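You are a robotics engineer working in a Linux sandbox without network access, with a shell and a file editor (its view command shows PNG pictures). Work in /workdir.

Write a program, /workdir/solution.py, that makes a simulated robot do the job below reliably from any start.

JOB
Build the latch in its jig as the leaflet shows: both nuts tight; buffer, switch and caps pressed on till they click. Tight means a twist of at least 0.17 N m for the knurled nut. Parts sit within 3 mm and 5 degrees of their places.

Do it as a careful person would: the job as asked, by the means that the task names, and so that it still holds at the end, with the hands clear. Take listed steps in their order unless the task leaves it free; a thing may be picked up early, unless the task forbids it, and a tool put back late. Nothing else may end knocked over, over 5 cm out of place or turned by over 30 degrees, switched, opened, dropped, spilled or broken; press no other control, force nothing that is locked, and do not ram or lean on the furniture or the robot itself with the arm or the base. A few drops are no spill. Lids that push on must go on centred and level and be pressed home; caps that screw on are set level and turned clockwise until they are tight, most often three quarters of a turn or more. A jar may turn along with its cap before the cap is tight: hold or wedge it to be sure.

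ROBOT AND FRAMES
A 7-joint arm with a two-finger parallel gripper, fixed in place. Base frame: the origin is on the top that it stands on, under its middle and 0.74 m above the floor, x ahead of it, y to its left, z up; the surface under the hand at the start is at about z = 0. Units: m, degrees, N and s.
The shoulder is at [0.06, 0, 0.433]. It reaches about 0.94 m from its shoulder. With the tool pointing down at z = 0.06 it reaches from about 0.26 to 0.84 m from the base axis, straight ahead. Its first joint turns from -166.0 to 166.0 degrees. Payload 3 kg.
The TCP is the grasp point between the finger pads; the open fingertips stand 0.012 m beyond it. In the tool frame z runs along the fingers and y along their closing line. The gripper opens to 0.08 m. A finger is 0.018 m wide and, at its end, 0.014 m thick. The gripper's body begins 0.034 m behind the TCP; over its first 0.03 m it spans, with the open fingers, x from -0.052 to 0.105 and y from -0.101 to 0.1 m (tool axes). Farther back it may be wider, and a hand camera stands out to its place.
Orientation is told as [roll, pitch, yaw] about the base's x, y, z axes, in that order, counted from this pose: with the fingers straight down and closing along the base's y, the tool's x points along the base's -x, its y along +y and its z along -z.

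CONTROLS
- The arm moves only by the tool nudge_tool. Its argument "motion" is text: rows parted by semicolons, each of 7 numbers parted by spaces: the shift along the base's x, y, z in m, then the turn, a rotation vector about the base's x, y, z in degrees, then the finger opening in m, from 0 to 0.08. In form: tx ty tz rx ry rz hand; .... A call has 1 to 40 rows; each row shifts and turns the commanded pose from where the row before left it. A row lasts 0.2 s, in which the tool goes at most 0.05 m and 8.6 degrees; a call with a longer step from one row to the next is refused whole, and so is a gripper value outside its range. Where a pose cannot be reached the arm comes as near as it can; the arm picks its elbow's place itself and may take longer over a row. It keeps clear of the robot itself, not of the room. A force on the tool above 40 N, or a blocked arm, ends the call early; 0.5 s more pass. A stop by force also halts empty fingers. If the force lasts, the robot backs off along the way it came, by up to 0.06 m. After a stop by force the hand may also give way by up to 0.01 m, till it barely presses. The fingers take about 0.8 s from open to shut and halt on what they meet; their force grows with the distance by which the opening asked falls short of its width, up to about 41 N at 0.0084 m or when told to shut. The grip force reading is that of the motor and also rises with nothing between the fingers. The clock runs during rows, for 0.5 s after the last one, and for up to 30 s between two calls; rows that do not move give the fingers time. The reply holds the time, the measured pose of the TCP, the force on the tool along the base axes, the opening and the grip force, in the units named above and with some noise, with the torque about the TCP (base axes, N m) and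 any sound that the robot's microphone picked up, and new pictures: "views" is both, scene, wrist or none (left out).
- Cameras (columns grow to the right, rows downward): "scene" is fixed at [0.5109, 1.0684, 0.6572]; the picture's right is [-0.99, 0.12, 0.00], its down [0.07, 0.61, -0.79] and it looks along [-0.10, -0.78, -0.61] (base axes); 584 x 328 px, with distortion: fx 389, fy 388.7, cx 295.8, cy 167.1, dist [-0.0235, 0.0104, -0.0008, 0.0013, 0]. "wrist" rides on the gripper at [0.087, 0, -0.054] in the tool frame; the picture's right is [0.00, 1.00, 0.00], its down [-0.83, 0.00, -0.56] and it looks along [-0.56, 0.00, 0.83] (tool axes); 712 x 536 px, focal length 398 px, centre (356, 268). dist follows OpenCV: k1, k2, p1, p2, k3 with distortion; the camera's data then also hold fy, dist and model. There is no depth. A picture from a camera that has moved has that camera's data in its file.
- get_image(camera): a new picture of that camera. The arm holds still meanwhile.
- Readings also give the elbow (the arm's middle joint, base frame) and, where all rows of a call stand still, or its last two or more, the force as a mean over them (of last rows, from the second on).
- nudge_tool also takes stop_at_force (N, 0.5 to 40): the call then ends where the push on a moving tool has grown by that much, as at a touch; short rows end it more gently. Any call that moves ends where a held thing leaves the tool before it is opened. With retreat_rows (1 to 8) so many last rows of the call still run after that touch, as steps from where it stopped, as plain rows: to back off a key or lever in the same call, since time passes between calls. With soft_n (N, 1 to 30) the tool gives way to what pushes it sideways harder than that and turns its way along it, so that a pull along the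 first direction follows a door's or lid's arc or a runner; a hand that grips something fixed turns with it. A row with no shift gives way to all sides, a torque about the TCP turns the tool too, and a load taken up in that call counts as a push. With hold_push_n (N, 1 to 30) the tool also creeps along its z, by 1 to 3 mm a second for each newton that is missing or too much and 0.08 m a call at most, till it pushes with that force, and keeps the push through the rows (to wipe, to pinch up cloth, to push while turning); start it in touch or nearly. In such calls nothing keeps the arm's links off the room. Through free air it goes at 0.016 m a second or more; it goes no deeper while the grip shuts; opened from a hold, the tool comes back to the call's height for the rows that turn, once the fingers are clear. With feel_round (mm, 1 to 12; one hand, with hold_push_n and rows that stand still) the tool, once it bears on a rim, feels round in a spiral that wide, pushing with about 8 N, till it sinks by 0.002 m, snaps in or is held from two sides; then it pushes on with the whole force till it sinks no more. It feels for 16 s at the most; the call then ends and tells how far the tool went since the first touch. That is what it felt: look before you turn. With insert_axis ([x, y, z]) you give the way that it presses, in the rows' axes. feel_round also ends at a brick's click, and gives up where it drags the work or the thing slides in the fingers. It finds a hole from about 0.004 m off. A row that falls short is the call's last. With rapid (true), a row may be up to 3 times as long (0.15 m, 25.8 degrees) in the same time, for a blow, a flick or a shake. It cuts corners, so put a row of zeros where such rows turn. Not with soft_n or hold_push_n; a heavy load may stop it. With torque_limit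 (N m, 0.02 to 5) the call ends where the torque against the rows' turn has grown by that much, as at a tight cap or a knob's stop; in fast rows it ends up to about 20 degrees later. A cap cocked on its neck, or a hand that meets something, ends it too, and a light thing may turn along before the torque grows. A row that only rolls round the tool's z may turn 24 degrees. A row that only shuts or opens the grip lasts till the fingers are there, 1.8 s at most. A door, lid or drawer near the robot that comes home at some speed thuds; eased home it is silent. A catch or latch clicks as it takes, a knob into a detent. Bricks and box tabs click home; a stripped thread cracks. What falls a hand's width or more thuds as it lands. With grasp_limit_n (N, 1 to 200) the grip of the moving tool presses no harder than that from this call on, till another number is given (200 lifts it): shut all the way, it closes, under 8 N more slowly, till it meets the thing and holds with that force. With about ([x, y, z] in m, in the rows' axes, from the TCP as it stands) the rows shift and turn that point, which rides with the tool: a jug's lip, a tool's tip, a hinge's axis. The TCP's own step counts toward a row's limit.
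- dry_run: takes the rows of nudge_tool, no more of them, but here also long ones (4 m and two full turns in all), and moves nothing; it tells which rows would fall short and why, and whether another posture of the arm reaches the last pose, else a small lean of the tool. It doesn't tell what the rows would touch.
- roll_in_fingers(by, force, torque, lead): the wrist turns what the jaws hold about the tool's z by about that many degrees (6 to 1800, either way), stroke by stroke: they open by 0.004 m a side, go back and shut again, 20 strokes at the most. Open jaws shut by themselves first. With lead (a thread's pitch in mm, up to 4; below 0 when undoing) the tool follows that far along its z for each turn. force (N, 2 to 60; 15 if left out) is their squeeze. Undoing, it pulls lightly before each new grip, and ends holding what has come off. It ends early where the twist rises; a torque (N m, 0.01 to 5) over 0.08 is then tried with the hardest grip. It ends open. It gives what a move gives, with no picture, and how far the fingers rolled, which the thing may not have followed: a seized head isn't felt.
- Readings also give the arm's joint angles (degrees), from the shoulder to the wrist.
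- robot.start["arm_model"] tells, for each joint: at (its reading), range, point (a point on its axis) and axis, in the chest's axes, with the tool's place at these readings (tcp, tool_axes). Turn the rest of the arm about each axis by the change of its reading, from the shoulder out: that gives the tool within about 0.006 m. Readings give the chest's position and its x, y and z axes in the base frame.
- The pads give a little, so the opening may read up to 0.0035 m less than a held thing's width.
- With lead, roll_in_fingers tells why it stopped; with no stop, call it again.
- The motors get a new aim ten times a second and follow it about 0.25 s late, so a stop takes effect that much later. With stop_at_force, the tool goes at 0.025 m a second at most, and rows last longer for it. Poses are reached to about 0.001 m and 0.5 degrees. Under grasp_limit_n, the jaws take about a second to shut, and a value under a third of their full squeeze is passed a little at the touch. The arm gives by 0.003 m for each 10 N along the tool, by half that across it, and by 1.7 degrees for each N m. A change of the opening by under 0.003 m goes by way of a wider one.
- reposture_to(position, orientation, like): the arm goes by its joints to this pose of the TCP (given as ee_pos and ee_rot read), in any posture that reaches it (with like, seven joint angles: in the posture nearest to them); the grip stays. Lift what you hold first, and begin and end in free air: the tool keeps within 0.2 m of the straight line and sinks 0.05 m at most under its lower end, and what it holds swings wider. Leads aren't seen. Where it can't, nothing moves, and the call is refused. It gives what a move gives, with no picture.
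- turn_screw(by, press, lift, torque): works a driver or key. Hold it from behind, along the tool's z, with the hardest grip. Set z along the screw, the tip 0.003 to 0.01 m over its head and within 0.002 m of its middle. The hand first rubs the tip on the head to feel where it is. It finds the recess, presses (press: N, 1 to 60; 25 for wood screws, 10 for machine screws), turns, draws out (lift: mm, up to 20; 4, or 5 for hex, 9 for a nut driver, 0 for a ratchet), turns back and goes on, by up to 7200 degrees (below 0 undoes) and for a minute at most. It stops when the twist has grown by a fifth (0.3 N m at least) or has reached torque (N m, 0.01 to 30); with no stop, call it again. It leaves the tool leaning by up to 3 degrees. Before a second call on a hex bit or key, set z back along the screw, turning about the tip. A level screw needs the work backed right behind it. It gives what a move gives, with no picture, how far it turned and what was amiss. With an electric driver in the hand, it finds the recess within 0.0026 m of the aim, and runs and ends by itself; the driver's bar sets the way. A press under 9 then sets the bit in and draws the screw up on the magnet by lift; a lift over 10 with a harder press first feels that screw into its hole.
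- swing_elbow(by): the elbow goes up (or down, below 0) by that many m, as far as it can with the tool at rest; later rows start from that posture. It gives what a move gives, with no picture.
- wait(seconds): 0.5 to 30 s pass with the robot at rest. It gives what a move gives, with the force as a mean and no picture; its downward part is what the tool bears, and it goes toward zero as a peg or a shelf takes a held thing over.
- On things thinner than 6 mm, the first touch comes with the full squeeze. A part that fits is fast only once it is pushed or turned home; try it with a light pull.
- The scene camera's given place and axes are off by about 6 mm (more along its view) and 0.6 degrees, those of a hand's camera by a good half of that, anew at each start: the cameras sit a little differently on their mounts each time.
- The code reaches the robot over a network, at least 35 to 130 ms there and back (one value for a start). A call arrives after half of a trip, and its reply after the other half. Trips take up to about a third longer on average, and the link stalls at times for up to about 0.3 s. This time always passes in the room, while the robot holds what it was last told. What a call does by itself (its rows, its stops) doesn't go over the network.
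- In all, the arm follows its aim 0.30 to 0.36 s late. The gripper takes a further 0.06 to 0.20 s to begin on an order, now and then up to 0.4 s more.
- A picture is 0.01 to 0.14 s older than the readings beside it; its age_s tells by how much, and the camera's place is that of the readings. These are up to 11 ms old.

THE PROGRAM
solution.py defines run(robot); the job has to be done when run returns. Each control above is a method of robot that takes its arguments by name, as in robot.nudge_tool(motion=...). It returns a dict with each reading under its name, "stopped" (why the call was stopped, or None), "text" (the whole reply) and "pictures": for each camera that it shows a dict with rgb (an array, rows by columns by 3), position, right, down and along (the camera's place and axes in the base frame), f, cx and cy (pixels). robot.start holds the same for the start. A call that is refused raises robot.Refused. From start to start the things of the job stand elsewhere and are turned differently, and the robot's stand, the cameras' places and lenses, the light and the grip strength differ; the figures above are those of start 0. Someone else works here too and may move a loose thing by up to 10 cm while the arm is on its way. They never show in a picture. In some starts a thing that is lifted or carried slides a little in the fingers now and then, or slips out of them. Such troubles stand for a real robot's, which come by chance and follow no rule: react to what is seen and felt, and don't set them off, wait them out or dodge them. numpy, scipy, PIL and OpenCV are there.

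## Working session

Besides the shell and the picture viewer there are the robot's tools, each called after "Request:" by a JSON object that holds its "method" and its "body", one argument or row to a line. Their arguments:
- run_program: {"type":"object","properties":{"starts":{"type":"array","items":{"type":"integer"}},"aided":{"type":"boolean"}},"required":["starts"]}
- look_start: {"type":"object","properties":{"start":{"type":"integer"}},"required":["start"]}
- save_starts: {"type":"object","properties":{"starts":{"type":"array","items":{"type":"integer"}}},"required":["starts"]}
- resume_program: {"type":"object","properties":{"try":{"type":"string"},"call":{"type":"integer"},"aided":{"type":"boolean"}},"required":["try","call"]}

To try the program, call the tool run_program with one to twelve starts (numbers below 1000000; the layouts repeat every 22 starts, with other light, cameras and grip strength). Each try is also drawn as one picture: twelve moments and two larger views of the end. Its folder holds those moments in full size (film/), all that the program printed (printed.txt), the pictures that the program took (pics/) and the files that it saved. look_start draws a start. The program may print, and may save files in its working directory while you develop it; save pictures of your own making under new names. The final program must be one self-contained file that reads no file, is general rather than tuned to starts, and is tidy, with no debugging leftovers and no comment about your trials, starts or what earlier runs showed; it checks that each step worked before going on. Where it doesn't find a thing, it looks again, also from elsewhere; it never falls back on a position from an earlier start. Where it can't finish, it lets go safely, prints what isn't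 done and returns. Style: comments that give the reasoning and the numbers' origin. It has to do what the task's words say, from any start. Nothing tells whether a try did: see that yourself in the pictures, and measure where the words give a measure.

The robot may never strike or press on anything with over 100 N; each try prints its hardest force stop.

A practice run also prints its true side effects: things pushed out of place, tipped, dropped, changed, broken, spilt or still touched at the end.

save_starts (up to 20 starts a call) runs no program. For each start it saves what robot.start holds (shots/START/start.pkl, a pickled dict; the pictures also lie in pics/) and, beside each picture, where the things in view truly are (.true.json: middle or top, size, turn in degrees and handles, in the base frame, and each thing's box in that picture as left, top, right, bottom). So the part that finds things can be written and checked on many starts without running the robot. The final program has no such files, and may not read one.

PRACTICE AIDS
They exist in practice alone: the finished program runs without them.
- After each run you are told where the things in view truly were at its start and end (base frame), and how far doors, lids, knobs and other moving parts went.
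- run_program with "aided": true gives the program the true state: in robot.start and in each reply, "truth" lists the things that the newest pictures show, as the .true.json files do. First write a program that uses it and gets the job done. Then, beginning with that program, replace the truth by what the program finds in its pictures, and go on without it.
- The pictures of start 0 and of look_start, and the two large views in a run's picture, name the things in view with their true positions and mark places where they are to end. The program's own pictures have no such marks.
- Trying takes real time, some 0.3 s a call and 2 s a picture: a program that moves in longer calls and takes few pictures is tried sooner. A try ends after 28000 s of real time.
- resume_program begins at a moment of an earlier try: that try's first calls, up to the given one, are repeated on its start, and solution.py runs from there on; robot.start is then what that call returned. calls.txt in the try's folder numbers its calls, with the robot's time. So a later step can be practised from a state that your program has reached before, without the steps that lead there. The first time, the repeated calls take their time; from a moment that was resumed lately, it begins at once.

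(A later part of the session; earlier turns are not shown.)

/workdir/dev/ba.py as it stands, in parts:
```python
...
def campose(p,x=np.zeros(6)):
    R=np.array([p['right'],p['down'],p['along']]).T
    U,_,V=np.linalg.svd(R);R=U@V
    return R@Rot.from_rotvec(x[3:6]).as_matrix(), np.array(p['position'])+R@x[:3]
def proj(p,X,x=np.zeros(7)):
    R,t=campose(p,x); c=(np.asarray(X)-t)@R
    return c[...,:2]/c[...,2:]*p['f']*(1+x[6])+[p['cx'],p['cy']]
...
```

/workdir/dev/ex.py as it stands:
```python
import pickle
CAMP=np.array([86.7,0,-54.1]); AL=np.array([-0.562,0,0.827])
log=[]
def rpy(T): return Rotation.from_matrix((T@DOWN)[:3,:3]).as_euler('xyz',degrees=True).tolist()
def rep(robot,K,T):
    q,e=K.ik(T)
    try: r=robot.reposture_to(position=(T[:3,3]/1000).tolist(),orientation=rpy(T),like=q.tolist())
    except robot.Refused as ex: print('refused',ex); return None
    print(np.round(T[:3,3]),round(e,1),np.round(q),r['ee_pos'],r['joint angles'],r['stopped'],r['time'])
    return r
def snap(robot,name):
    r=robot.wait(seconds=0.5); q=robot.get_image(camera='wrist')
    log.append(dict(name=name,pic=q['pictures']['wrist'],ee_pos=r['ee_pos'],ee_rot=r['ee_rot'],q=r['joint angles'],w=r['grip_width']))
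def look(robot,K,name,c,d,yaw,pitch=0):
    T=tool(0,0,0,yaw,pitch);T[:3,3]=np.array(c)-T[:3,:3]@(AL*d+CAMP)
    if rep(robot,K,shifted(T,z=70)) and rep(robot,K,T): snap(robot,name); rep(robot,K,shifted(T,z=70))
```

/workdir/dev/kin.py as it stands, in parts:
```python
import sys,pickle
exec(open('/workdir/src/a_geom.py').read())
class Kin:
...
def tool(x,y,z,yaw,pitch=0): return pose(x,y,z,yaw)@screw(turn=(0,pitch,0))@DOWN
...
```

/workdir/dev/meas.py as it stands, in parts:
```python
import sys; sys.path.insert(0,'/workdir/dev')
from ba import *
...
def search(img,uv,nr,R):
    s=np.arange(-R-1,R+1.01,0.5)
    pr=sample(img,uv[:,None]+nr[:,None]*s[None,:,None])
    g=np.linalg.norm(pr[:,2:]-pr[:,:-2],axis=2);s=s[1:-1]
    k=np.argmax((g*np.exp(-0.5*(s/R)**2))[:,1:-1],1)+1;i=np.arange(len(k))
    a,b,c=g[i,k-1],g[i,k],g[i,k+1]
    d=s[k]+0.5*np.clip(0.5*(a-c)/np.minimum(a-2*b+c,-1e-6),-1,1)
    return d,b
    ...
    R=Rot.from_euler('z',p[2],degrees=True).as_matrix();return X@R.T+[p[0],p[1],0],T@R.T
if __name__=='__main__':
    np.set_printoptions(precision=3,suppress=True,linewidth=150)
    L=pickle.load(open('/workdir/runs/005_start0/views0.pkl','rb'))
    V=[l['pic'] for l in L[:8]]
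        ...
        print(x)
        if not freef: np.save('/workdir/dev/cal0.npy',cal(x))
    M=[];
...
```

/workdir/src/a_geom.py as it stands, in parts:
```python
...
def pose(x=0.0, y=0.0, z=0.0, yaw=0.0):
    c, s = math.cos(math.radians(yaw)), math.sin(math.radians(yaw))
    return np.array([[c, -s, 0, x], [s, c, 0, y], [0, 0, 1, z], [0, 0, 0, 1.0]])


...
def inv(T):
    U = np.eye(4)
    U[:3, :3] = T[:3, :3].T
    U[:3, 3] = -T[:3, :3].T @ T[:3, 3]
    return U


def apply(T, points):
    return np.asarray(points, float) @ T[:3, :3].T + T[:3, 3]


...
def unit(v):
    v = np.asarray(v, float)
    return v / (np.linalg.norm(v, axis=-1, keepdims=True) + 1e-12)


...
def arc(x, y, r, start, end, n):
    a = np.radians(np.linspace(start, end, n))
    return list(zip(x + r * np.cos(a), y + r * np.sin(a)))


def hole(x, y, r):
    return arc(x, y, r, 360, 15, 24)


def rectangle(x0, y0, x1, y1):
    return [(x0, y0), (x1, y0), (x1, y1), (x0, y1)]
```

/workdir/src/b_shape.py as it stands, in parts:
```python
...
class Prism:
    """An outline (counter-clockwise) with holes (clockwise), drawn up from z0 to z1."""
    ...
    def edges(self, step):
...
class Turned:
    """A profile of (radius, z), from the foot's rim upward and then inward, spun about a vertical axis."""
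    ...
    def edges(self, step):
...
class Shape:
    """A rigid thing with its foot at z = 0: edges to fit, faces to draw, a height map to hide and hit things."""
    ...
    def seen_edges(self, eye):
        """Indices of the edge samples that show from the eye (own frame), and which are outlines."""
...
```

```bash
cd /workdir; sed 's/would fall short: //; s/no clear posture reaches the last pose from here/NOPOSTURE/; s/the arm would meet the robot.s body/BODY/; s/degrees about the base axes//' runs/008_start8/probe.txt
```

```text
0 170 30 90 0.2 every row is in reach
0 170 60 90 0.7 row 2 (row 2: BODY; short by 0.061 m and 0.0 degrees; NOPOSTURE)
0 170 88 90 0.7 row 2 (row 2: BODY; short by 0.061 m and 0.0 degrees; NOPOSTURE)
0 170 120 90 0.6 row 2 (row 2: BODY; short by 0.008 m and 0.0 degrees; NOPOSTURE; it does with the tool turned by [0.0, -15.0, 0.0] )
0 170 150 90 0.6 row 2 (row 2: BODY; short by 0.003 m and 0.0 degrees; NOPOSTURE; it does with the tool turned by [0.0, -11.0, 11.0] )
0 0 15 30 0.8 row 2 (row 2: BODY; short by 0.114 m and 0.0 degrees; NOPOSTURE)
0 0 15 40 0.7 row 2 (row 2: BODY; short by 0.096 m and 0.0 degrees; NOPOSTURE)
0 0 15 50 0.6 row 2 (row 2: BODY; short by 0.076 m and 0.0 degrees; NOPOSTURE)
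0 -83 15 30 0.6 row 2 (row 2: BODY; short by 0.068 m and 0.0 degrees; NOPOSTURE)
0 -83 15 40 1.0 row 2 (row 2: BODY; short by 0.054 m and 0.0 degrees; NOPOSTURE)
0 -83 15 50 0.9 row 2 (row 2: BODY; short by 0.034 m and 0.0 degrees; NOPOSTURE)
0 150 15 30 0.8 row 2 (row 2: BODY; short by 0.041 m and 0.0 degrees; NOPOSTURE)
0 150 15 40 0.9 row 2 (row 2: BODY; short by 0.03 m and 0.0 degrees; NOPOSTURE)
0 150 15 50 0.6 row 2 (row 2: BODY; short by 0.017 m and 0.0 degrees; NOPOSTURE)
0 260 15 30 0.6 row 2 (row 2: BODY; short by 0.04 m and 0.0 degrees; NOPOSTURE; it does with the tool turned by [0.0, 30.0, 0.0] )
0 260 15 40 0.6 row 2 (row 2: BODY; short by 0.029 m and 0.0 degrees; NOPOSTURE; it does with the tool turned by [-16.0, 21.0, 14.0] )
0 260 15 50 0.6 row 2 (row 2: BODY; short by 0.017 m and 0.0 degrees; NOPOSTURE; it does with the tool turned by [-7.0, 11.0, 8.0] )
180 0 15 -20 1.3 row 2 (row 2: BODY; short by 0.083 m and 0.0 degrees; NOPOSTURE)
180 0 15 -30 0.7 row 2 (row 2: BODY; short by 0.071 m and 0.0 degrees; NOPOSTURE)
180 -83 15 -20 0.8 row 2 (row 2: BODY; short by 0.09 m and 0.0 degrees; NOPOSTURE)
180 -83 15 -30 0.8 row 2 (row 2: BODY; short by 0.071 m and 0.0 degrees; NOPOSTURE)
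180 150 15 -20 0.7 row 2 (row 2: BODY; short by 0.082 m and 0.0 degrees; NOPOSTURE)
180 150 15 -30 0.8 row 2 (row 2: BODY; short by 0.071 m and 0.0 degrees; NOPOSTURE)
180 260 15 -20 0.8 row 2 (row 2: BODY; short by 0.047 m and 0.0 degrees; NOPOSTURE)
180 260 15 -30 0.8 row 2 (row 2: BODY; short by 0.038 m and 0.0 degrees; NOPOSTURE; it does with the tool turned by [0.0, 30.0, 0.0] )
180 170 88 -90 0.9 row 2 (row 2: BODY; short by 0.061 m and 0.0 degrees; NOPOSTURE)
180 170 130 -90 0.2 every row is in reach
90 0 15 0 0.7 row 2 (row 2: BODY; short by 0.155 m and 0.0 degrees; NOPOSTURE)
90 170 15 0 0.7 row 2 (row 2: BODY; short by 0.152 m and 0.0 degrees; NOPOSTURE)
```

```bash
cd /workdir; cat > dev/shapefit.py <<'EOF'
import sys; sys.path.insert(0,'/workdir/dev')
exec(open('/workdir/src/a_geom.py').read());exec(open('/workdir/src/b_shape.py').read())
from meas import campose,proj,search,pickle
np.set_printoptions(precision=2,suppress=True,linewidth=170)
cal=np.load('/workdir/dev/cal0.npy')
L=pickle.load(open('/workdir/runs/005_start0/views0.pkl','rb'))+pickle.load(open('/workdir/runs/006_start0/views1.pkl','rb'))
def shapefit(name,build,P0,T0,views=None,Rs=(4,3,2,1.5,1.5),turn=True,fix=(),step=0.7):
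    views=[l['pic'] for l in L if l['name']==name] if views is None else views
    keys=[k for k in P0 if k not in fix];sizes=[np.size(P0[k]) for k in keys]
    x0=np.r_[T0,np.concatenate([np.ravel(P0[k]) for k in keys])].astype(float);x=x0+np.random.RandomState(0).randn(len(x0))*1e-2
    def unpack(x):
        d=dict(P0);i=3
        for k,n in zip(keys,sizes): d[k]=x[i:i+n].reshape(np.shape(P0[k])) if np.ndim(P0[k]) else x[i];i+=n
        return d
    def pts(x): return apply(pose(x[0],x[1],0,x[2]),np.vstack([s.edges(step) for s in build(**unpack(x))])[:,:3])
    imgs=[cv2.GaussianBlur(v['rgb'].astype(np.float32),(0,0),0.7) for v in views]
    for R in Rs:
        S=Shape(*build(**unpack(x)),step=step);T=pose(x[0],x[1],0,x[2]);X=pts(x)
        D=[]
        for j in range(len(x)):
            e=np.eye(len(x))[j]*1e-5;Y=pts(x+e)
            D.append((Y-X)/1e-5 if Y.shape==X.shape else (X-pts(x-e))/1e-5)
        D=np.array(D);J=[];r=[];ov=[]
        for v,img in zip(views,imgs):
            Rc,t=campose(v,cal);k,outl=S.seen_edges(apply(inv(T),t*1000))
            uv=proj(v,X[k]/1000,cal);tt=unit(proj(v,(X[k]+0.1*S.tangent[k]@T[:3,:3].T)/1000,cal)-uv);nr=np.c_[tt[:,1],-tt[:,0]]
            d,g=search(img,uv,nr,R);ok=(g>6)&(uv[:,0]>4)&(uv[:,0]<707)&(uv[:,1]>4)&(uv[:,1]<531)&~((uv[:,1]>380)&((uv[:,0]<195)|(uv[:,0]>490)))
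            c=(X[k]-t*1000)@Rc;G=(v['f']/c[:,2:]*np.c_[nr,-(nr*c[:,:2]).sum(1)/c[:,2]])@Rc.T
            J.append(np.einsum('jnk,nk->nj',D[:,k],G)[ok]);r.append(d[ok]);ov.append((uv,ok))
        J=np.vstack(J);r=np.concatenate(r);W=np.ones(len(x))*1.0;W[:3]=0.01
        if not turn: W[2]=1e6
        dx=np.zeros(len(x))
        for it in range(8):
            w=1/(1+((r-J@dx)/max(0.4,R/4))**2)
            dx=np.linalg.solve((J.T*w)@J+np.diag(W),(J.T*w)@r+W*(x0-x))
        x=x+dx
    print(name,len(r),'med %.2f'%np.median(np.abs(r)),x[:3],{k:np.round(v,2).tolist() for k,v in unpack(x).items() if k not in fix})
    return x,ov,views
def pin(x,y,r,z0,h,c,ch=None): return Turned(x,y,(r,z0),(r,h-(ch or c)),(r-c,h),(0,h))
def outline(a,b,rc,nx,ny,nr,f):
    return arc(a-rc,-b+rc,rc,-90,0,5)+arc(a-rc,b-rc,rc,0,90,5)+arc(-a+rc,b-rc,rc,90,180,5)+arc(-a+rc,-b+rc,rc,180,270,5)+[(nx-f[0],-b),(nx-nr,f[1])]+arc(nx,ny,nr,180,0,9)+[(nx+nr,f[1]),(nx+f[0],-b)]
if __name__=='__main__':
    shapefit('back',lambda a,b,rc,n,f,t,H,W,S,s,V,v,B,p:[Prism(0,t,outline(a,b,rc,*n,f),*[hole(*h) for h in H]),Prism(t,W[4],rectangle(*W[:4]))]+[pin(*q,s[0],t,s[1],s[2]) for q in S]+[pin(*q,v[0],t,v[1],v[2]) for q in V]+[pin(*q,p[0],t,p[1],p[2]) for q in B],
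      dict(a=73.2,b=29.,rc=6.,n=[-4.3,-11.7,6.7],f=[12,-21.],t=3.,H=[[-45.3,19.3,4.7],[57.5,15.3,4.7]],W=[-31,26.2,46,29,18.],S=[[-62,9.5],[60.5,-13]],s=[2.9,37,1.],V=[[-28.5,2.3],[30.2,6.3]],v=[2.9,34,1.],B=[[-4.3,17.7],[-63.2,-17],[-51,-17]],p=[2.5,10,0.8]),[457,548,-99],Rs=(6,5,4,3,2,1.5,1.5))
    shapefit('cover',lambda a,b,rc,n,f,t,H,W:[Prism(0,t,outline(a,b,rc,*n,f),*[hole(*h) for h in H]),Prism(t,W[4],rectangle(*W[:4]))],
      dict(a=73.2,b=29.,rc=6.,n=[-4.3,-11.7,6.7],f=[12,-21.],t=3.,H=[[-62,9.3,4],[60.5,-13.3,4],[-28.5,2.1,4],[30.2,6.1,4],[17,-10.1,5.8]],W=[-22,26,18,29,20.]),[259,149,-121])
    shapefit('claw',lambda O,t,H:[Prism(0,t,O,hole(*H))],dict(O=[(-26.2,7.3),(-24.2,-2),(-15,-11.5),(-6,-18.8),(4,-21.8),(24,-21.6),(26,-18.8),(26,-13.3),(9.7,-13.3),(6.5,-11),(5.4,-6.7),(6.5,-2.5),(9.7,-0.4),(21,-0.3),(22.7,2.3),(20,8),(5.5,13.2),(-3.5,19.2),(-12.2,21.2),(-21.2,17.2)],t=9.,H=[-12.4,7.2,7.2]),[630,275,109])
    shapefit('pawl',lambda O,t,H,r,p:[Prism(0,t,arc(H[0],H[1],r,0,160,10)+[tuple(o) for o in O],hole(*H)),pin(p[0],p[1],p[2],t,p[3],p[4])],dict(O=[(-13,-10),(-22.3,-10),(-22.3,-13),(-17.5,-17),(-7,-17),(14,-3.5),(21,-5),(23,0.5)],t=9.,H=[5,5.2,7.2],r=11.7,p=[-9,-11.8,2.5,27,0.8]),[362,320,72],Rs=(6,5,4,3,2,1.5,1.5))
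    shapefit('lever',lambda t,d,e,r,h,W:[Prism(0,t,arc(-d,0,r[0],98,262,9)+arc(0,0,r[1],262,272,2)+arc(e,0,r[2],272,448,9)+arc(0,0,r[1],88,98,2),hole(0,0,h[0]),hole(-d,0,h[1])),Prism(t,W[4],rectangle(*W[:4]))],dict(t=3.5,d=21.,e=41.,r=[6.3,9,7.],h=[3.9,3.6],W=[30,-1.5,46,1.5,21]),[*apply(pose(263,-150,0,120),[-6.3,-8.2,0])[:2],170.5],views=[L[i]['pic'] for i in (27,28,29)],Rs=(6,5,4,3,2,1.5,1.5))
    shapefit('switch',lambda a,b,h:[Prism(0,h,rectangle(-a,-b,a,b))],dict(a=12.,b=6.4,h=15.),[405,137,-166])
    for n,c,r,h in (('buffer',[607,530,0],7,15),('cap',[559,445,0],8,14.5)):
        shapefit(n,lambda r,h,c,d:[pin(0,0,r,0,h,c,d)],dict(r=r,h=h,c=1.5,d=2.),c,turn=False)
    shapefit('sleeve',lambda r,h,b:[Turned(0,0,(r,0),(r,h),(b,h),(b,0))],dict(r=7.,h=20.,b=3.4),[654,429,0],turn=False)
    shapefit('spring',lambda r,h,b:[Turned(0,0,(r,0),(r,h),(b,h),(b,0))],dict(r=9.5,h=9.,b=7.2),[399,403,0],turn=False)
    shapefit('bush',lambda R,t,r,h,b,c:[Turned(0,0,(R,0),(R,t),(r,t),(r,h-c),(r-c,h),(b,h),(b,0))],dict(R=10.,t=2.,r=6.3,h=20.,b=3.3,c=0.8),[711,427,0],turn=False)
    shapefit('nut',lambda R,t,r,h,b:[Turned(0,0,(r,0),(r,t),(R,t),(R,h),(b,h),(b,0))],dict(R=12.2,t=4.,r=8.,h=15.,b=3.6),[442,86,0],turn=False)
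    shapefit('jig',lambda a,b,h,l,P,p,S,s:[Prism(0,h,rectangle(-a,-b,a,b)),Prism(h,l[4],rectangle(*l[:4]))]+[pin(*q,p[0],h,p[1],p[2]) for q in P]+[pin(*S,s[0],h,s[1],s[2])],dict(a=105.6,b=52.2,h=19.8,l=[-45.5,-50.6,45.3,-37.5,20.9],P=[[-45.3,19.3],[57.5,15.3]],p=[4.2,31,1.5],S=[-4.3,-11.7],s=[5,41,1.5]),[480.66,296.66,224.85],Rs=(6,5,4,3,2,1.5,1.5))
EOF
time python3 dev/shapefit.py
```

```text
back 16809 med 0.48 [457.13 548.02 -98.99] {'a': 73.75, 'b': 29.08, 'rc': 6.04, 'n': [-4.15, -11.81, 6.63], 'f': [11.89, -20.8], 't': 2.99, 'H': [[-45.78, 19.19, 4.74], [57.73, 15.13, 4.87]], 'W': [-36.15, 26.58, 46.09, 29.01, 21.13], 'S': [[-61.95, 9.16], [60.55, -12.98]], 's': [2.92, 37.96, 0.98], 'V': [[-28.49, 2.05], [30.25, 6.2]], 'v': [2.96, 35.09, 1.26], 'B': [[-3.96, 16.9], [-62.4, -17.38], [-50.24, -17.37]], 'p': [1.84, 10.5, 0.0]}
cover 7298 med 0.30 [ 258.99  149.25 -121.13] {'a': 73.46, 'b': 28.94, 'rc': 6.03, 'n': [-4.16, -12.11, 7.01], 'f': [12.03, -21.06], 't': 3.32, 'H': [[-61.77, 9.1, 4.04], [60.66, -13.17, 3.98], [-28.41, 2.02, 4.03], [30.3, 6.08, 4.01], [17.07, -10.09, 5.92]], 'W': [-22.3, 27.11, 18.01, 28.91, 21.14]}
claw 1811 med 0.36 [629.96 274.99 108.88] {'O': [[-26.04, 7.13], [-24.1, -1.89], [-15.25, -11.49], [-5.92, -18.86], [4.01, -21.81], [24.01, -21.76], [25.85, -18.87], [25.92, -13.24], [9.85, -13.16], [6.69, -11.02], [5.35, -6.72], [6.55, -2.75], [9.57, -0.53], [21.01, -0.01], [22.76, 2.08], [19.95, 8.16], [5.71, 13.23], [-3.46, 19.35], [-12.39, 21.34], [-21.39, 17.11]], 't': 9.23, 'H': [-12.38, 7.3, 7.18]}
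pawl 2134 med 0.38 [361.9  319.86  72.76] {'O': [[-13.56, -8.98], [-22.23, -8.96], [-22.36, -12.32], [-17.41, -17.55], [-6.67, -17.41], [13.91, -3.82], [20.97, -5.47], [22.71, 0.25]], 't': 9.17, 'H': [4.92, 4.39, 7.21], 'r': 11.87, 'p': [-8.4, -11.72, 2.43, 27.75, 1.13]}
lever 1533 med 0.43 [ 273.38 -151.39  170.63] {'t': 2.98, 'd': 20.84, 'e': 40.59, 'r': [6.25, 9.3, 6.99], 'h': [3.89, 3.47], 'W': [30.08, -1.42, 44.98, 1.21, 21.19]}
switch 1693 med 0.43 [ 405.08  137.13 -166.24] {'a': 11.97, 'b': 6.34, 'h': 16.34}
buffer 530 med 0.31 [607.02 530.23  -0.  ] {'r': 7.02, 'h': 15.56, 'c': 1.5, 'd': 2.43}
cap 586 med 0.36 [559.17 445.47   0.  ] {'r': 8.02, 'h': 15.02, 'c': 2.01, 'd': 2.95}
sleeve 719 med 0.33 [654.08 428.41  -0.  ] {'r': 7.08, 'h': 19.91, 'b': 3.35}
spring 941 med 0.49 [399.15 402.61   0.  ] {'r': 9.56, 'h': 8.93, 'b': 7.22}
bush 956 med 0.33 [711.23 426.62  -0.  ] {'R': 10.04, 't': 1.72, 'r': 6.56, 'h': 20.02, 'b': 3.3, 'c': 0.89}
nut 798 med 0.48 [442.39  86.08   0.  ] {'R': 12.13, 't': 5.5, 'r': 8.0, 'h': 15.43, 'b': 3.56}
jig 14298 med 0.36 [480.65 296.67 224.87] {'a': 105.62, 'b': 52.17, 'h': 19.79, 'l': [-45.71, -50.62, 45.16, -37.52, 20.81], 'P': [[-45.77, 19.23], [57.36, 15.07]], 'p': [4.02, 29.55, 1.79], 'S': [-4.35, -12.14], 's': [4.99, 37.58, 1.67]}
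real	0m11.388s
user	0m14.417s
sys	0m0.428s
```

```bash
cd /workdir; cat > /tmp/t.py <<'EOF'
import sys; sys.path.insert(0,'/workdir/dev')
from shapefit import *
x,ov,views=shapefit('back',lambda a,b,rc,n,f,t,H,W,S,s,V,v,B,p,C,q:[Prism(0,t,outline(a,b,rc,*n,f),*[hole(*h) for h in H]),Prism(t,W[4],rectangle(*W[:4]))]+[pin(*k,s[0],t,s[1],s[2]) for k in S]+[pin(*k,v[0],t,v[1],v[2]) for k in V]+[pin(*k,p[0],t,p[1],p[2]) for k in B]+[pin(*C,q[0],t,q[1],q[2])],
      dict(a=73.4,b=29.,rc=6.,n=[-4.2,-12,7.],f=[12,-21.],t=3.,H=[[-45.8,19.2,4.8],[57.5,15.1,4.8]],W=[-40,26.5,46,29,20.5],S=[[-61.9,9.1],[60.6,-13.1]],s=[2.9,37.5,1.],V=[[-28.45,2.05],[30.3,6.1]],v=[2.9,35,1.2],B=[[-62.6,-17.2],[-50.4,-17.2]],p=[2.4,10.5,0.9],C=[-4.2,17],q=[2.4,10.5,.9]),[457.1,548,-99],Rs=(3,3,2,2,1.5,1.5))
out=[]
for i in (5,8):
    im=cv2.resize((255*(views[i]['rgb']/255)**0.6).astype(np.uint8),None,fx=3,fy=3,interpolation=cv2.INTER_CUBIC)
    for p in ov[i][0]: cv2.circle(im,tuple(np.rint(p*3+1).astype(int)),0,(255,0,0),-1)
    out.append(im[510:1050,360:1830])
cv2.imwrite('/tmp/a3.png',np.vstack(out)[...,::-1])
EOF
python3 /tmp/t.py
```

```text
back 16557 med 0.48 [457.13 548.02 -98.99] {'a': 73.75, 'b': 29.08, 'rc': 6.04, 'n': [-4.17, -11.86, 6.67], 'f': [11.87, -20.85], 't': 2.99, 'H': [[-45.79, 19.17, 4.73], [57.73, 15.12, 4.87]], 'W': [-40.15, 26.6, 46.03, 29.16, 21.04], 'S': [[-61.96, 9.16], [60.55, -12.97]], 's': [2.92, 37.94, 1.0], 'V': [[-28.49, 2.04], [30.25, 6.19]], 'v': [2.96, 35.1, 1.28], 'B': [[-62.4, -17.38], [-50.25, -17.37]], 'p': [1.9, 10.58, 0.03], 'C': [-3.94, 16.92], 'q': [1.64, 10.24, -0.03]}
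```

View /tmp/a3.png

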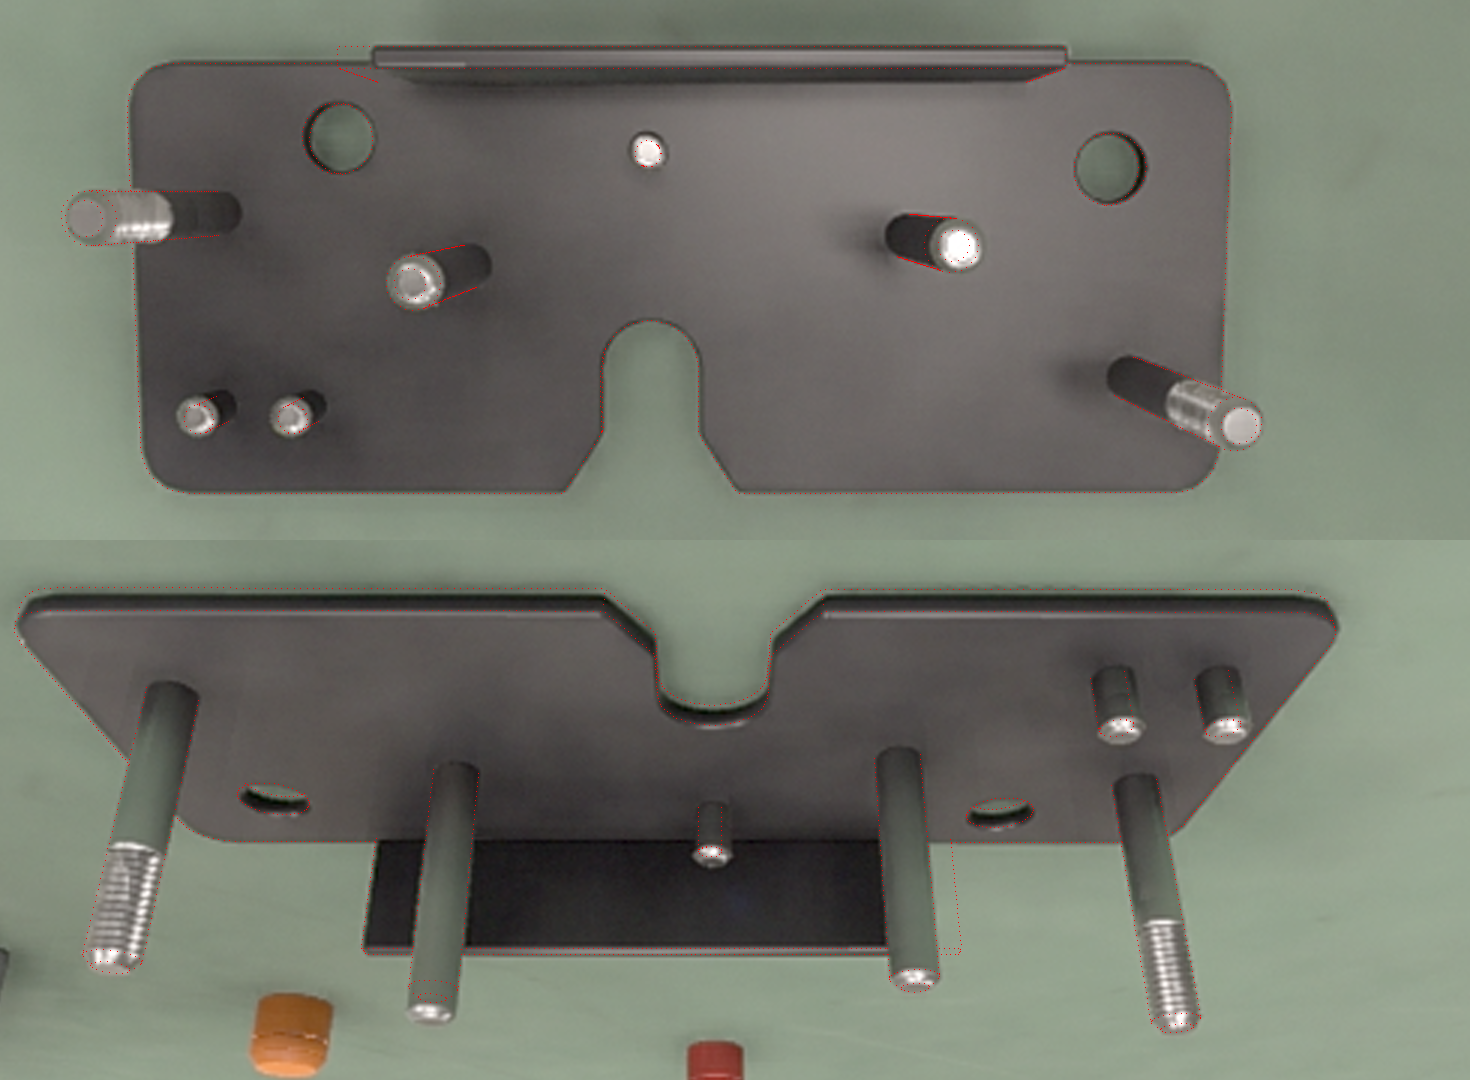

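```bash
cd /workdir; (cat src/a_geom.py; sed -n '3,/^if __name__/p' dev/kin.py | head -n -1; cat dev/ex.py; cat <<'EOF'
import time
def run(robot):
    K=Kin(robot.start);f=open('probe.txt','w');P=[None]
    def nd(m,n=1,**kw):
        t=time.time();r=robot.nudge_tool(motion=';'.join([m]*n),**kw);p=np.array(r['ee_pos'])*1000
        print(m,n,kw,'->',np.round(p,1),r['ee_rot'],'F',r['force'],r.get('mean force'),'w',r['grip_width'],r['grasp_force'],r['stopped'],'t',r['time'],round(time.time()-t,2),[k for k in r if k not in robot.start],file=f);return r
    rep(robot,K,tool(400,0,330,0));rep(robot,K,tool(654,428.5,80,40))
    for i in range(3): nd('0 0 0 0 0 0 0.03')
    for i in range(3): nd('0.0003 0 0 0 0 0 0.03')
    nd('-0.0009 0 0 0 0 0 0.03')
    for i in range(2): nd('0 0 -0.01 0 0 0 0.03')
    nd('0 0 -0.01 0 0 0 0.03',2)
    nd('0 0 -0.001 0 0 0 0.03',20,stop_at_force=4)
    nd('0 0 0 0 0 0 0.03',2)
    nd('0 0 0 0 0 0 0');snap(robot,'held')
    nd('0 0 0.02 0 0 0 0',2);snap(robot,'held')
    nd('0 0 -0.018 0 0 0 0',2)
    nd('0 0 -0.001 0 0 0 0',10,stop_at_force=4)
    nd('0 0 0 0 0 0 0',3)
    nd('0 0 -0.001 0 0 0 0',2)
    nd('0 0 -0.001 0 0 0 0',2)
    nd('0 0 0.001 0 0 0 0',4)
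    nd('0 0 0 0 0 0 0.022')
    nd('0 0 0.02 0 0 0 0.022',2);snap(robot,'left')
    for d in (0.05,-0.05,0.05,-0.05): nd('0 %f 0 0 0 0 0.022'%(d/2),2);nd('0 0 0 0 0 0 0.022')
    pickle.dump(log,open('held.pkl','wb'));f.close()
EOF
) > solution.py
```

```text
(no output)
```

Request:
{"method": "run_program", "body": {
  "starts": [0]
}}

```text
start 0: the program ran to its end; ended at 45 s after 38 calls; force stops 0; side effects: none; picture: runs/009_start0/film.png
truly, at the start (base frame, m): back plate middle [0.457, 0.548, 0.019], turned -99.0 degrees; forked claw middle [0.63, 0.275, 0.005], turned 109.0 degrees; pawl middle [0.362, 0.32, 0.014], turned 72.0 degrees; flanged bush middle [0.711, 0.427, 0.01], turned 153.0 degrees; coil spring middle [0.399, 0.403, 0.004], turned 165.0 degrees; spacer sleeve middle [0.346, 0.387, 0.01], turned 52.0 degrees; flanged bush middle [0.495, 0.191, 0.01], turned -69.0 degrees; coil spring middle [0.255, 0.319, 0.004], turned 179.0 degrees; spacer sleeve middle [0.654, 0.429, 0.01], turned 69.0 degrees; cover plate middle [0.259, 0.149, 0.01], turned -121.0 degrees; release lever middle [0.263, -0.15, 0.011], turned 120.0 degrees; rubber buffer middle [0.607, 0.53, 0.008], turned 52.0 degrees; sensor switch middle [0.405, 0.137, 0.008], turned -166.0 degrees; knurled nut middle [0.442, 0.086, 0.008], turned -173.0 degrees; push cap middle [0.559, 0.445, 0.007], turned -55.0 degrees; knurled nut middle [0.388, 0.001, 0.008], turned -128.0 degrees
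truly, at the end (base frame, m): back plate middle [0.457, 0.548, 0.019], turned -99.0 degrees; forked claw middle [0.63, 0.275, 0.005], turned 109.0 degrees; pawl middle [0.362, 0.32, 0.014], turned 72.0 degrees; flanged bush middle [0.711, 0.427, 0.01], turned 153.0 degrees; coil spring middle [0.399, 0.403, 0.004], turned 165.0 degrees; spacer sleeve middle [0.346, 0.387, 0.01], turned 52.0 degrees; flanged bush middle [0.495, 0.191, 0.01], turned -69.0 degrees; coil spring middle [0.255, 0.319, 0.004], turned 179.0 degrees; spacer sleeve middle [0.654, 0.428, 0.01], turned 69.0 degrees; cover plate middle [0.259, 0.149, 0.01], turned -121.0 degrees; release lever middle [0.263, -0.15, 0.011], turned 120.0 degrees; rubber buffer middle [0.607, 0.53, 0.008], turned 52.0 degrees; sensor switch middle [0.405, 0.137, 0.008], turned -166.0 degrees; knurled nut middle [0.442, 0.086, 0.008], turned -173.0 degrees; push cap middle [0.559, 0.445, 0.007], turned -55.0 degrees; knurled nut middle [0.388, 0.001, 0.008], turned -128.0 degrees
[400.   0. 330.] 0.0 [ -0. -28.   0. 163.  -0.  45.  -0.] [0.3998, -0.0002, 0.3302] [-0.2, -28.6, 0.2, 163.5, 0.0, 45.0, 0.0] None 1.5
[654. 428.  80.] 0.0 [36. 62.  0. 73. -0. 44. -4.] [0.6534, 0.4288, 0.0792] [34.8, 62.5, 1.3, 73.5, -1.5, 44.1, -3.3] None 5.0
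```

```bash
cd /workdir; cat runs/009_start0/probe.txt; python3 -c "
import pickle,cv2,numpy as np
L=pickle.load(open('runs/009_start0/held.pkl','rb'))
cv2.imwrite('/tmp/a4.png',cv2.resize(np.hstack([l['pic']['rgb'][330:536,230:460] for l in L[:2]])[...,::-1],None,fx=2,fy=2,interpolation=cv2.INTER_CUBIC))"
```

```text
0 0 0 0 0 0 0.03 1 {} -> [654.  428.4  80.1] [0.1, 0.0, 39.9] F [-0.1, 0.8, 0.1] [-0.02, -0.07, -0.14] w 0.0294 0.1 None t 6.3 1.71 ['mean force', "joints allow a turn about the tool's z of"]
0 0 0 0 0 0 0.03 1 {} -> [653.9 428.4  80. ] [0.2, 0.0, 39.9] F [0.7, -0.1, 0.4] [0.17, -0.07, -0.04] w 0.0294 0.0 None t 7.2 0.84 ['mean force', "joints allow a turn about the tool's z of"]
0 0 0 0 0 0 0.03 1 {} -> [653.9 428.4  80. ] [0.1, 0.0, 39.9] F [0.3, 0.4, 0.3] [0.29, -0.23, -0.26] w 0.0294 0.1 None t 8.1 0.84 ['mean force', "joints allow a turn about the tool's z of"]
0.0003 0 0 0 0 0 0.03 1 {} -> [653.9 428.4  80. ] [0.2, 0.0, 39.9] F [-0.1, -0.1, -0.2] None w 0.0294 0.0 None t 9.1 0.85 ["joints allow a turn about the tool's z of"]
0.0003 0 0 0 0 0 0.03 1 {} -> [654.9 428.1  79.8] [0.2, 0.0, 39.9] F [-0.2, 1.4, 0.6] None w 0.0294 0.0 None t 9.9 0.8 ["joints allow a turn about the tool's z of"]
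0.0003 0 0 0 0 0 0.03 1 {} -> [654.9 428.2  79.9] [0.2, 0.0, 39.9] F [-0.4, 0.4, -0.9] None w 0.0294 0.0 None t 10.9 0.86 ["joints allow a turn about the tool's z of"]
-0.0009 0 0 0 0 0 0.03 1 {} -> [654.  428.5  80.2] [0.1, 0.0, 39.9] F [0.7, 0.5, 0.0] None w 0.0294 0.0 None t 11.8 1.68 ["joints allow a turn about the tool's z of"]
0 0 -0.01 0 0 0 0.03 1 {} -> [653.9 428.6  70.8] [0.1, 0.0, 39.9] F [-0.4, -0.2, -0.3] None w 0.0294 0.1 None t 12.7 0.7 ["joints allow a turn about the tool's z of"]
0 0 -0.01 0 0 0 0.03 1 {} -> [654.2 428.6  60.6] [0.2, 0.0, 39.9] F [-0.6, 0.7, -0.3] None w 0.0294 0.0 None t 13.6 0.75 ["joints allow a turn about the tool's z of"]
0 0 -0.01 0 0 0 0.03 2 {} -> [654.3 428.1  39.6] [0.2, 0.0, 39.9] F [0.3, 0.6, 0.1] None w 0.0294 0.1 None t 14.7 0.68 ["joints allow a turn about the tool's z of"]
0 0 -0.001 0 0 0 0.03 20 {'stop_at_force': 4} -> [654.2 428.7  20.1] [0.2, 0.0, 39.9] F [0.0, -0.3, 0.1] None w 0.0294 0.0 None t 19.4 2.58 ["joints allow a turn about the tool's z of"]
0 0 0 0 0 0 0.03 2 {} -> [654.2 428.7  20.2] [0.2, 0.0, 39.9] F [0.0, 1.1, -0.1] [-0.08, 0.28, -0.1] w 0.0294 0.1 None t 20.5 1.55 ['mean force', "joints allow a turn about the tool's z of"]
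0 0 0 0 0 0 0 1 {} -> [654.2 428.7  20.2] [0.2, 0.0, 39.9] F [0.0, 0.1, 0.2] [-0.21, -0.1, 0.01] w 0.0134 41.0 None t 21.8 1.72 ['mean force', "joints allow a turn about the tool's z of"]
0 0 0.02 0 0 0 0 2 {} -> [653.9 427.7  58.7] [0.2, 0.0, 39.9] F [-0.3, -0.1, 0.4] None w 0.0133 40.7 None t 24.0 1.73 ["joints allow a turn about the tool's z of"]
0 0 -0.018 0 0 0 0 2 {} -> [653.5 429.   23.7] [0.1, 0.0, 39.9] F [0.1, 0.0, 0.9] None w 0.0133 41.5 None t 26.2 1.77 ["joints allow a turn about the tool's z of"]
0 0 -0.001 0 0 0 0 10 {'stop_at_force': 4} -> [654.7 428.9  20.1] [0.1, 0.0, 39.9] F [-0.2, 0.0, 0.8] None w 0.0133 41.4 stopped in row 8: the force on the tool changed by as much as was asked; the commanded pose now lies on the row's line, as far along as the tool got t 28.4 3.18 ["joints allow a turn about the tool's z of", 'stopped in row 8']
0 0 0 0 0 0 0 3 {} -> [654.4 428.1  20.1] [0.1, 0.0, 39.9] F [0.3, 0.5, 0.2] [-0.13, -0.03, 0.6] w 0.0133 41.0 None t 29.7 1.44 ['mean force', "joints allow a turn about the tool's z of"]
0 0 -0.001 0 0 0 0 2 {} -> [654.3 428.6  20.1] [0.1, 0.0, 39.9] F [-0.6, -0.2, 4.4] None w 0.0133 41.4 None t 30.8 1.47 ["joints allow a turn about the tool's z of"]
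0 0 -0.001 0 0 0 0 2 {} -> [654.8 428.9  20.3] [0.1, -0.1, 39.8] F [0.3, -1.9, 5.9] None w 0.0133 40.7 None t 31.9 2.67 ["joints allow a turn about the tool's z of"]
0 0 0.001 0 0 0 0 4 {} -> [653.8 428.5  20. ] [0.1, 0.0, 39.9] F [0.1, 0.5, 0.5] None w 0.0133 40.8 None t 33.4 2.48 ["joints allow a turn about the tool's z of"]
0 0 0 0 0 0 0.022 1 {} -> [653.7 428.5  20. ] [0.1, 0.0, 39.9] F [0.2, 0.3, -0.1] [-0.13, -0.1, 0.04] w 0.0219 0.1 None t 34.5 1.04 ['mean force', "joints allow a turn about the tool's z of"]
0 0 0.02 0 0 0 0.022 2 {} -> [653.7 428.3  59.8] [0.1, 0.0, 39.9] F [0.5, 0.3, -0.2] None w 0.0219 0.0 None t 35.7 0.89 ["joints allow a turn about the tool's z of"]
0 0.025000 0 0 0 0 0.022 2 {} -> [653.1 478.3  60.7] [0.1, 0.1, 39.8] F [0.7, 0.7, 0.3] None w 0.0219 0.1 None t 37.9 0.77 ["joints allow a turn about the tool's z of"]
0 0 0 0 0 0 0.022 1 {} -> [653.2 478.3  60.7] [0.2, 0.0, 39.9] F [0.0, 0.5, 0.4] [-0.03, -0.09, 0.06] w 0.0219 0.0 None t 38.8 0.53 ['mean force', "joints allow a turn about the tool's z of"]
0 -0.025000 0 0 0 0 0.022 2 {} -> [653.5 428.6  59.7] [0.2, -0.1, 39.9] F [0.1, 0.0, -0.5] None w 0.0219 0.1 None t 39.9 0.74 ["joints allow a turn about the tool's z of"]
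0 0 0 0 0 0 0.022 1 {} -> [653.6 428.5  59.8] [0.1, 0.0, 39.9] F [0.6, -0.4, -0.6] [0.01, -0.31, 0.07] w 0.0219 0.0 None t 40.8 0.71 ['mean force', "joints allow a turn about the tool's z of"]
0 0.025000 0 0 0 0 0.022 2 {} -> [654.4 479.2  60.5] [0.1, 0.1, 39.8] F [0.2, 0.3, -0.1] None w 0.0219 0.0 None t 41.9 0.72 ["joints allow a turn about the tool's z of"]
0 0 0 0 0 0 0.022 1 {} -> [654.5 478.9  60.2] [0.2, 0.0, 39.9] F [0.6, -0.2, -1.7] [-0.03, -0.18, 0.26] w 0.0219 0.1 None t 42.8 1.32 ['mean force', "joints allow a turn about the tool's z of"]
0 -0.025000 0 0 0 0 0.022 2 {} -> [653.8 428.5  60.3] [0.2, -0.1, 39.9] F [-0.3, 0.2, 0.6] None w 0.0219 0.0 None t 43.9 0.96 ["joints allow a turn about the tool's z of"]
0 0 0 0 0 0 0.022 1 {} -> [653.8 428.2  60.1] [0.1, 0.0, 39.9] F [0.5, -0.8, 0.5] [0.37, 0.12, 0.09] w 0.0219 0.1 None t 44.8 0.98 ['mean force', "joints allow a turn about the tool's z of"]
```

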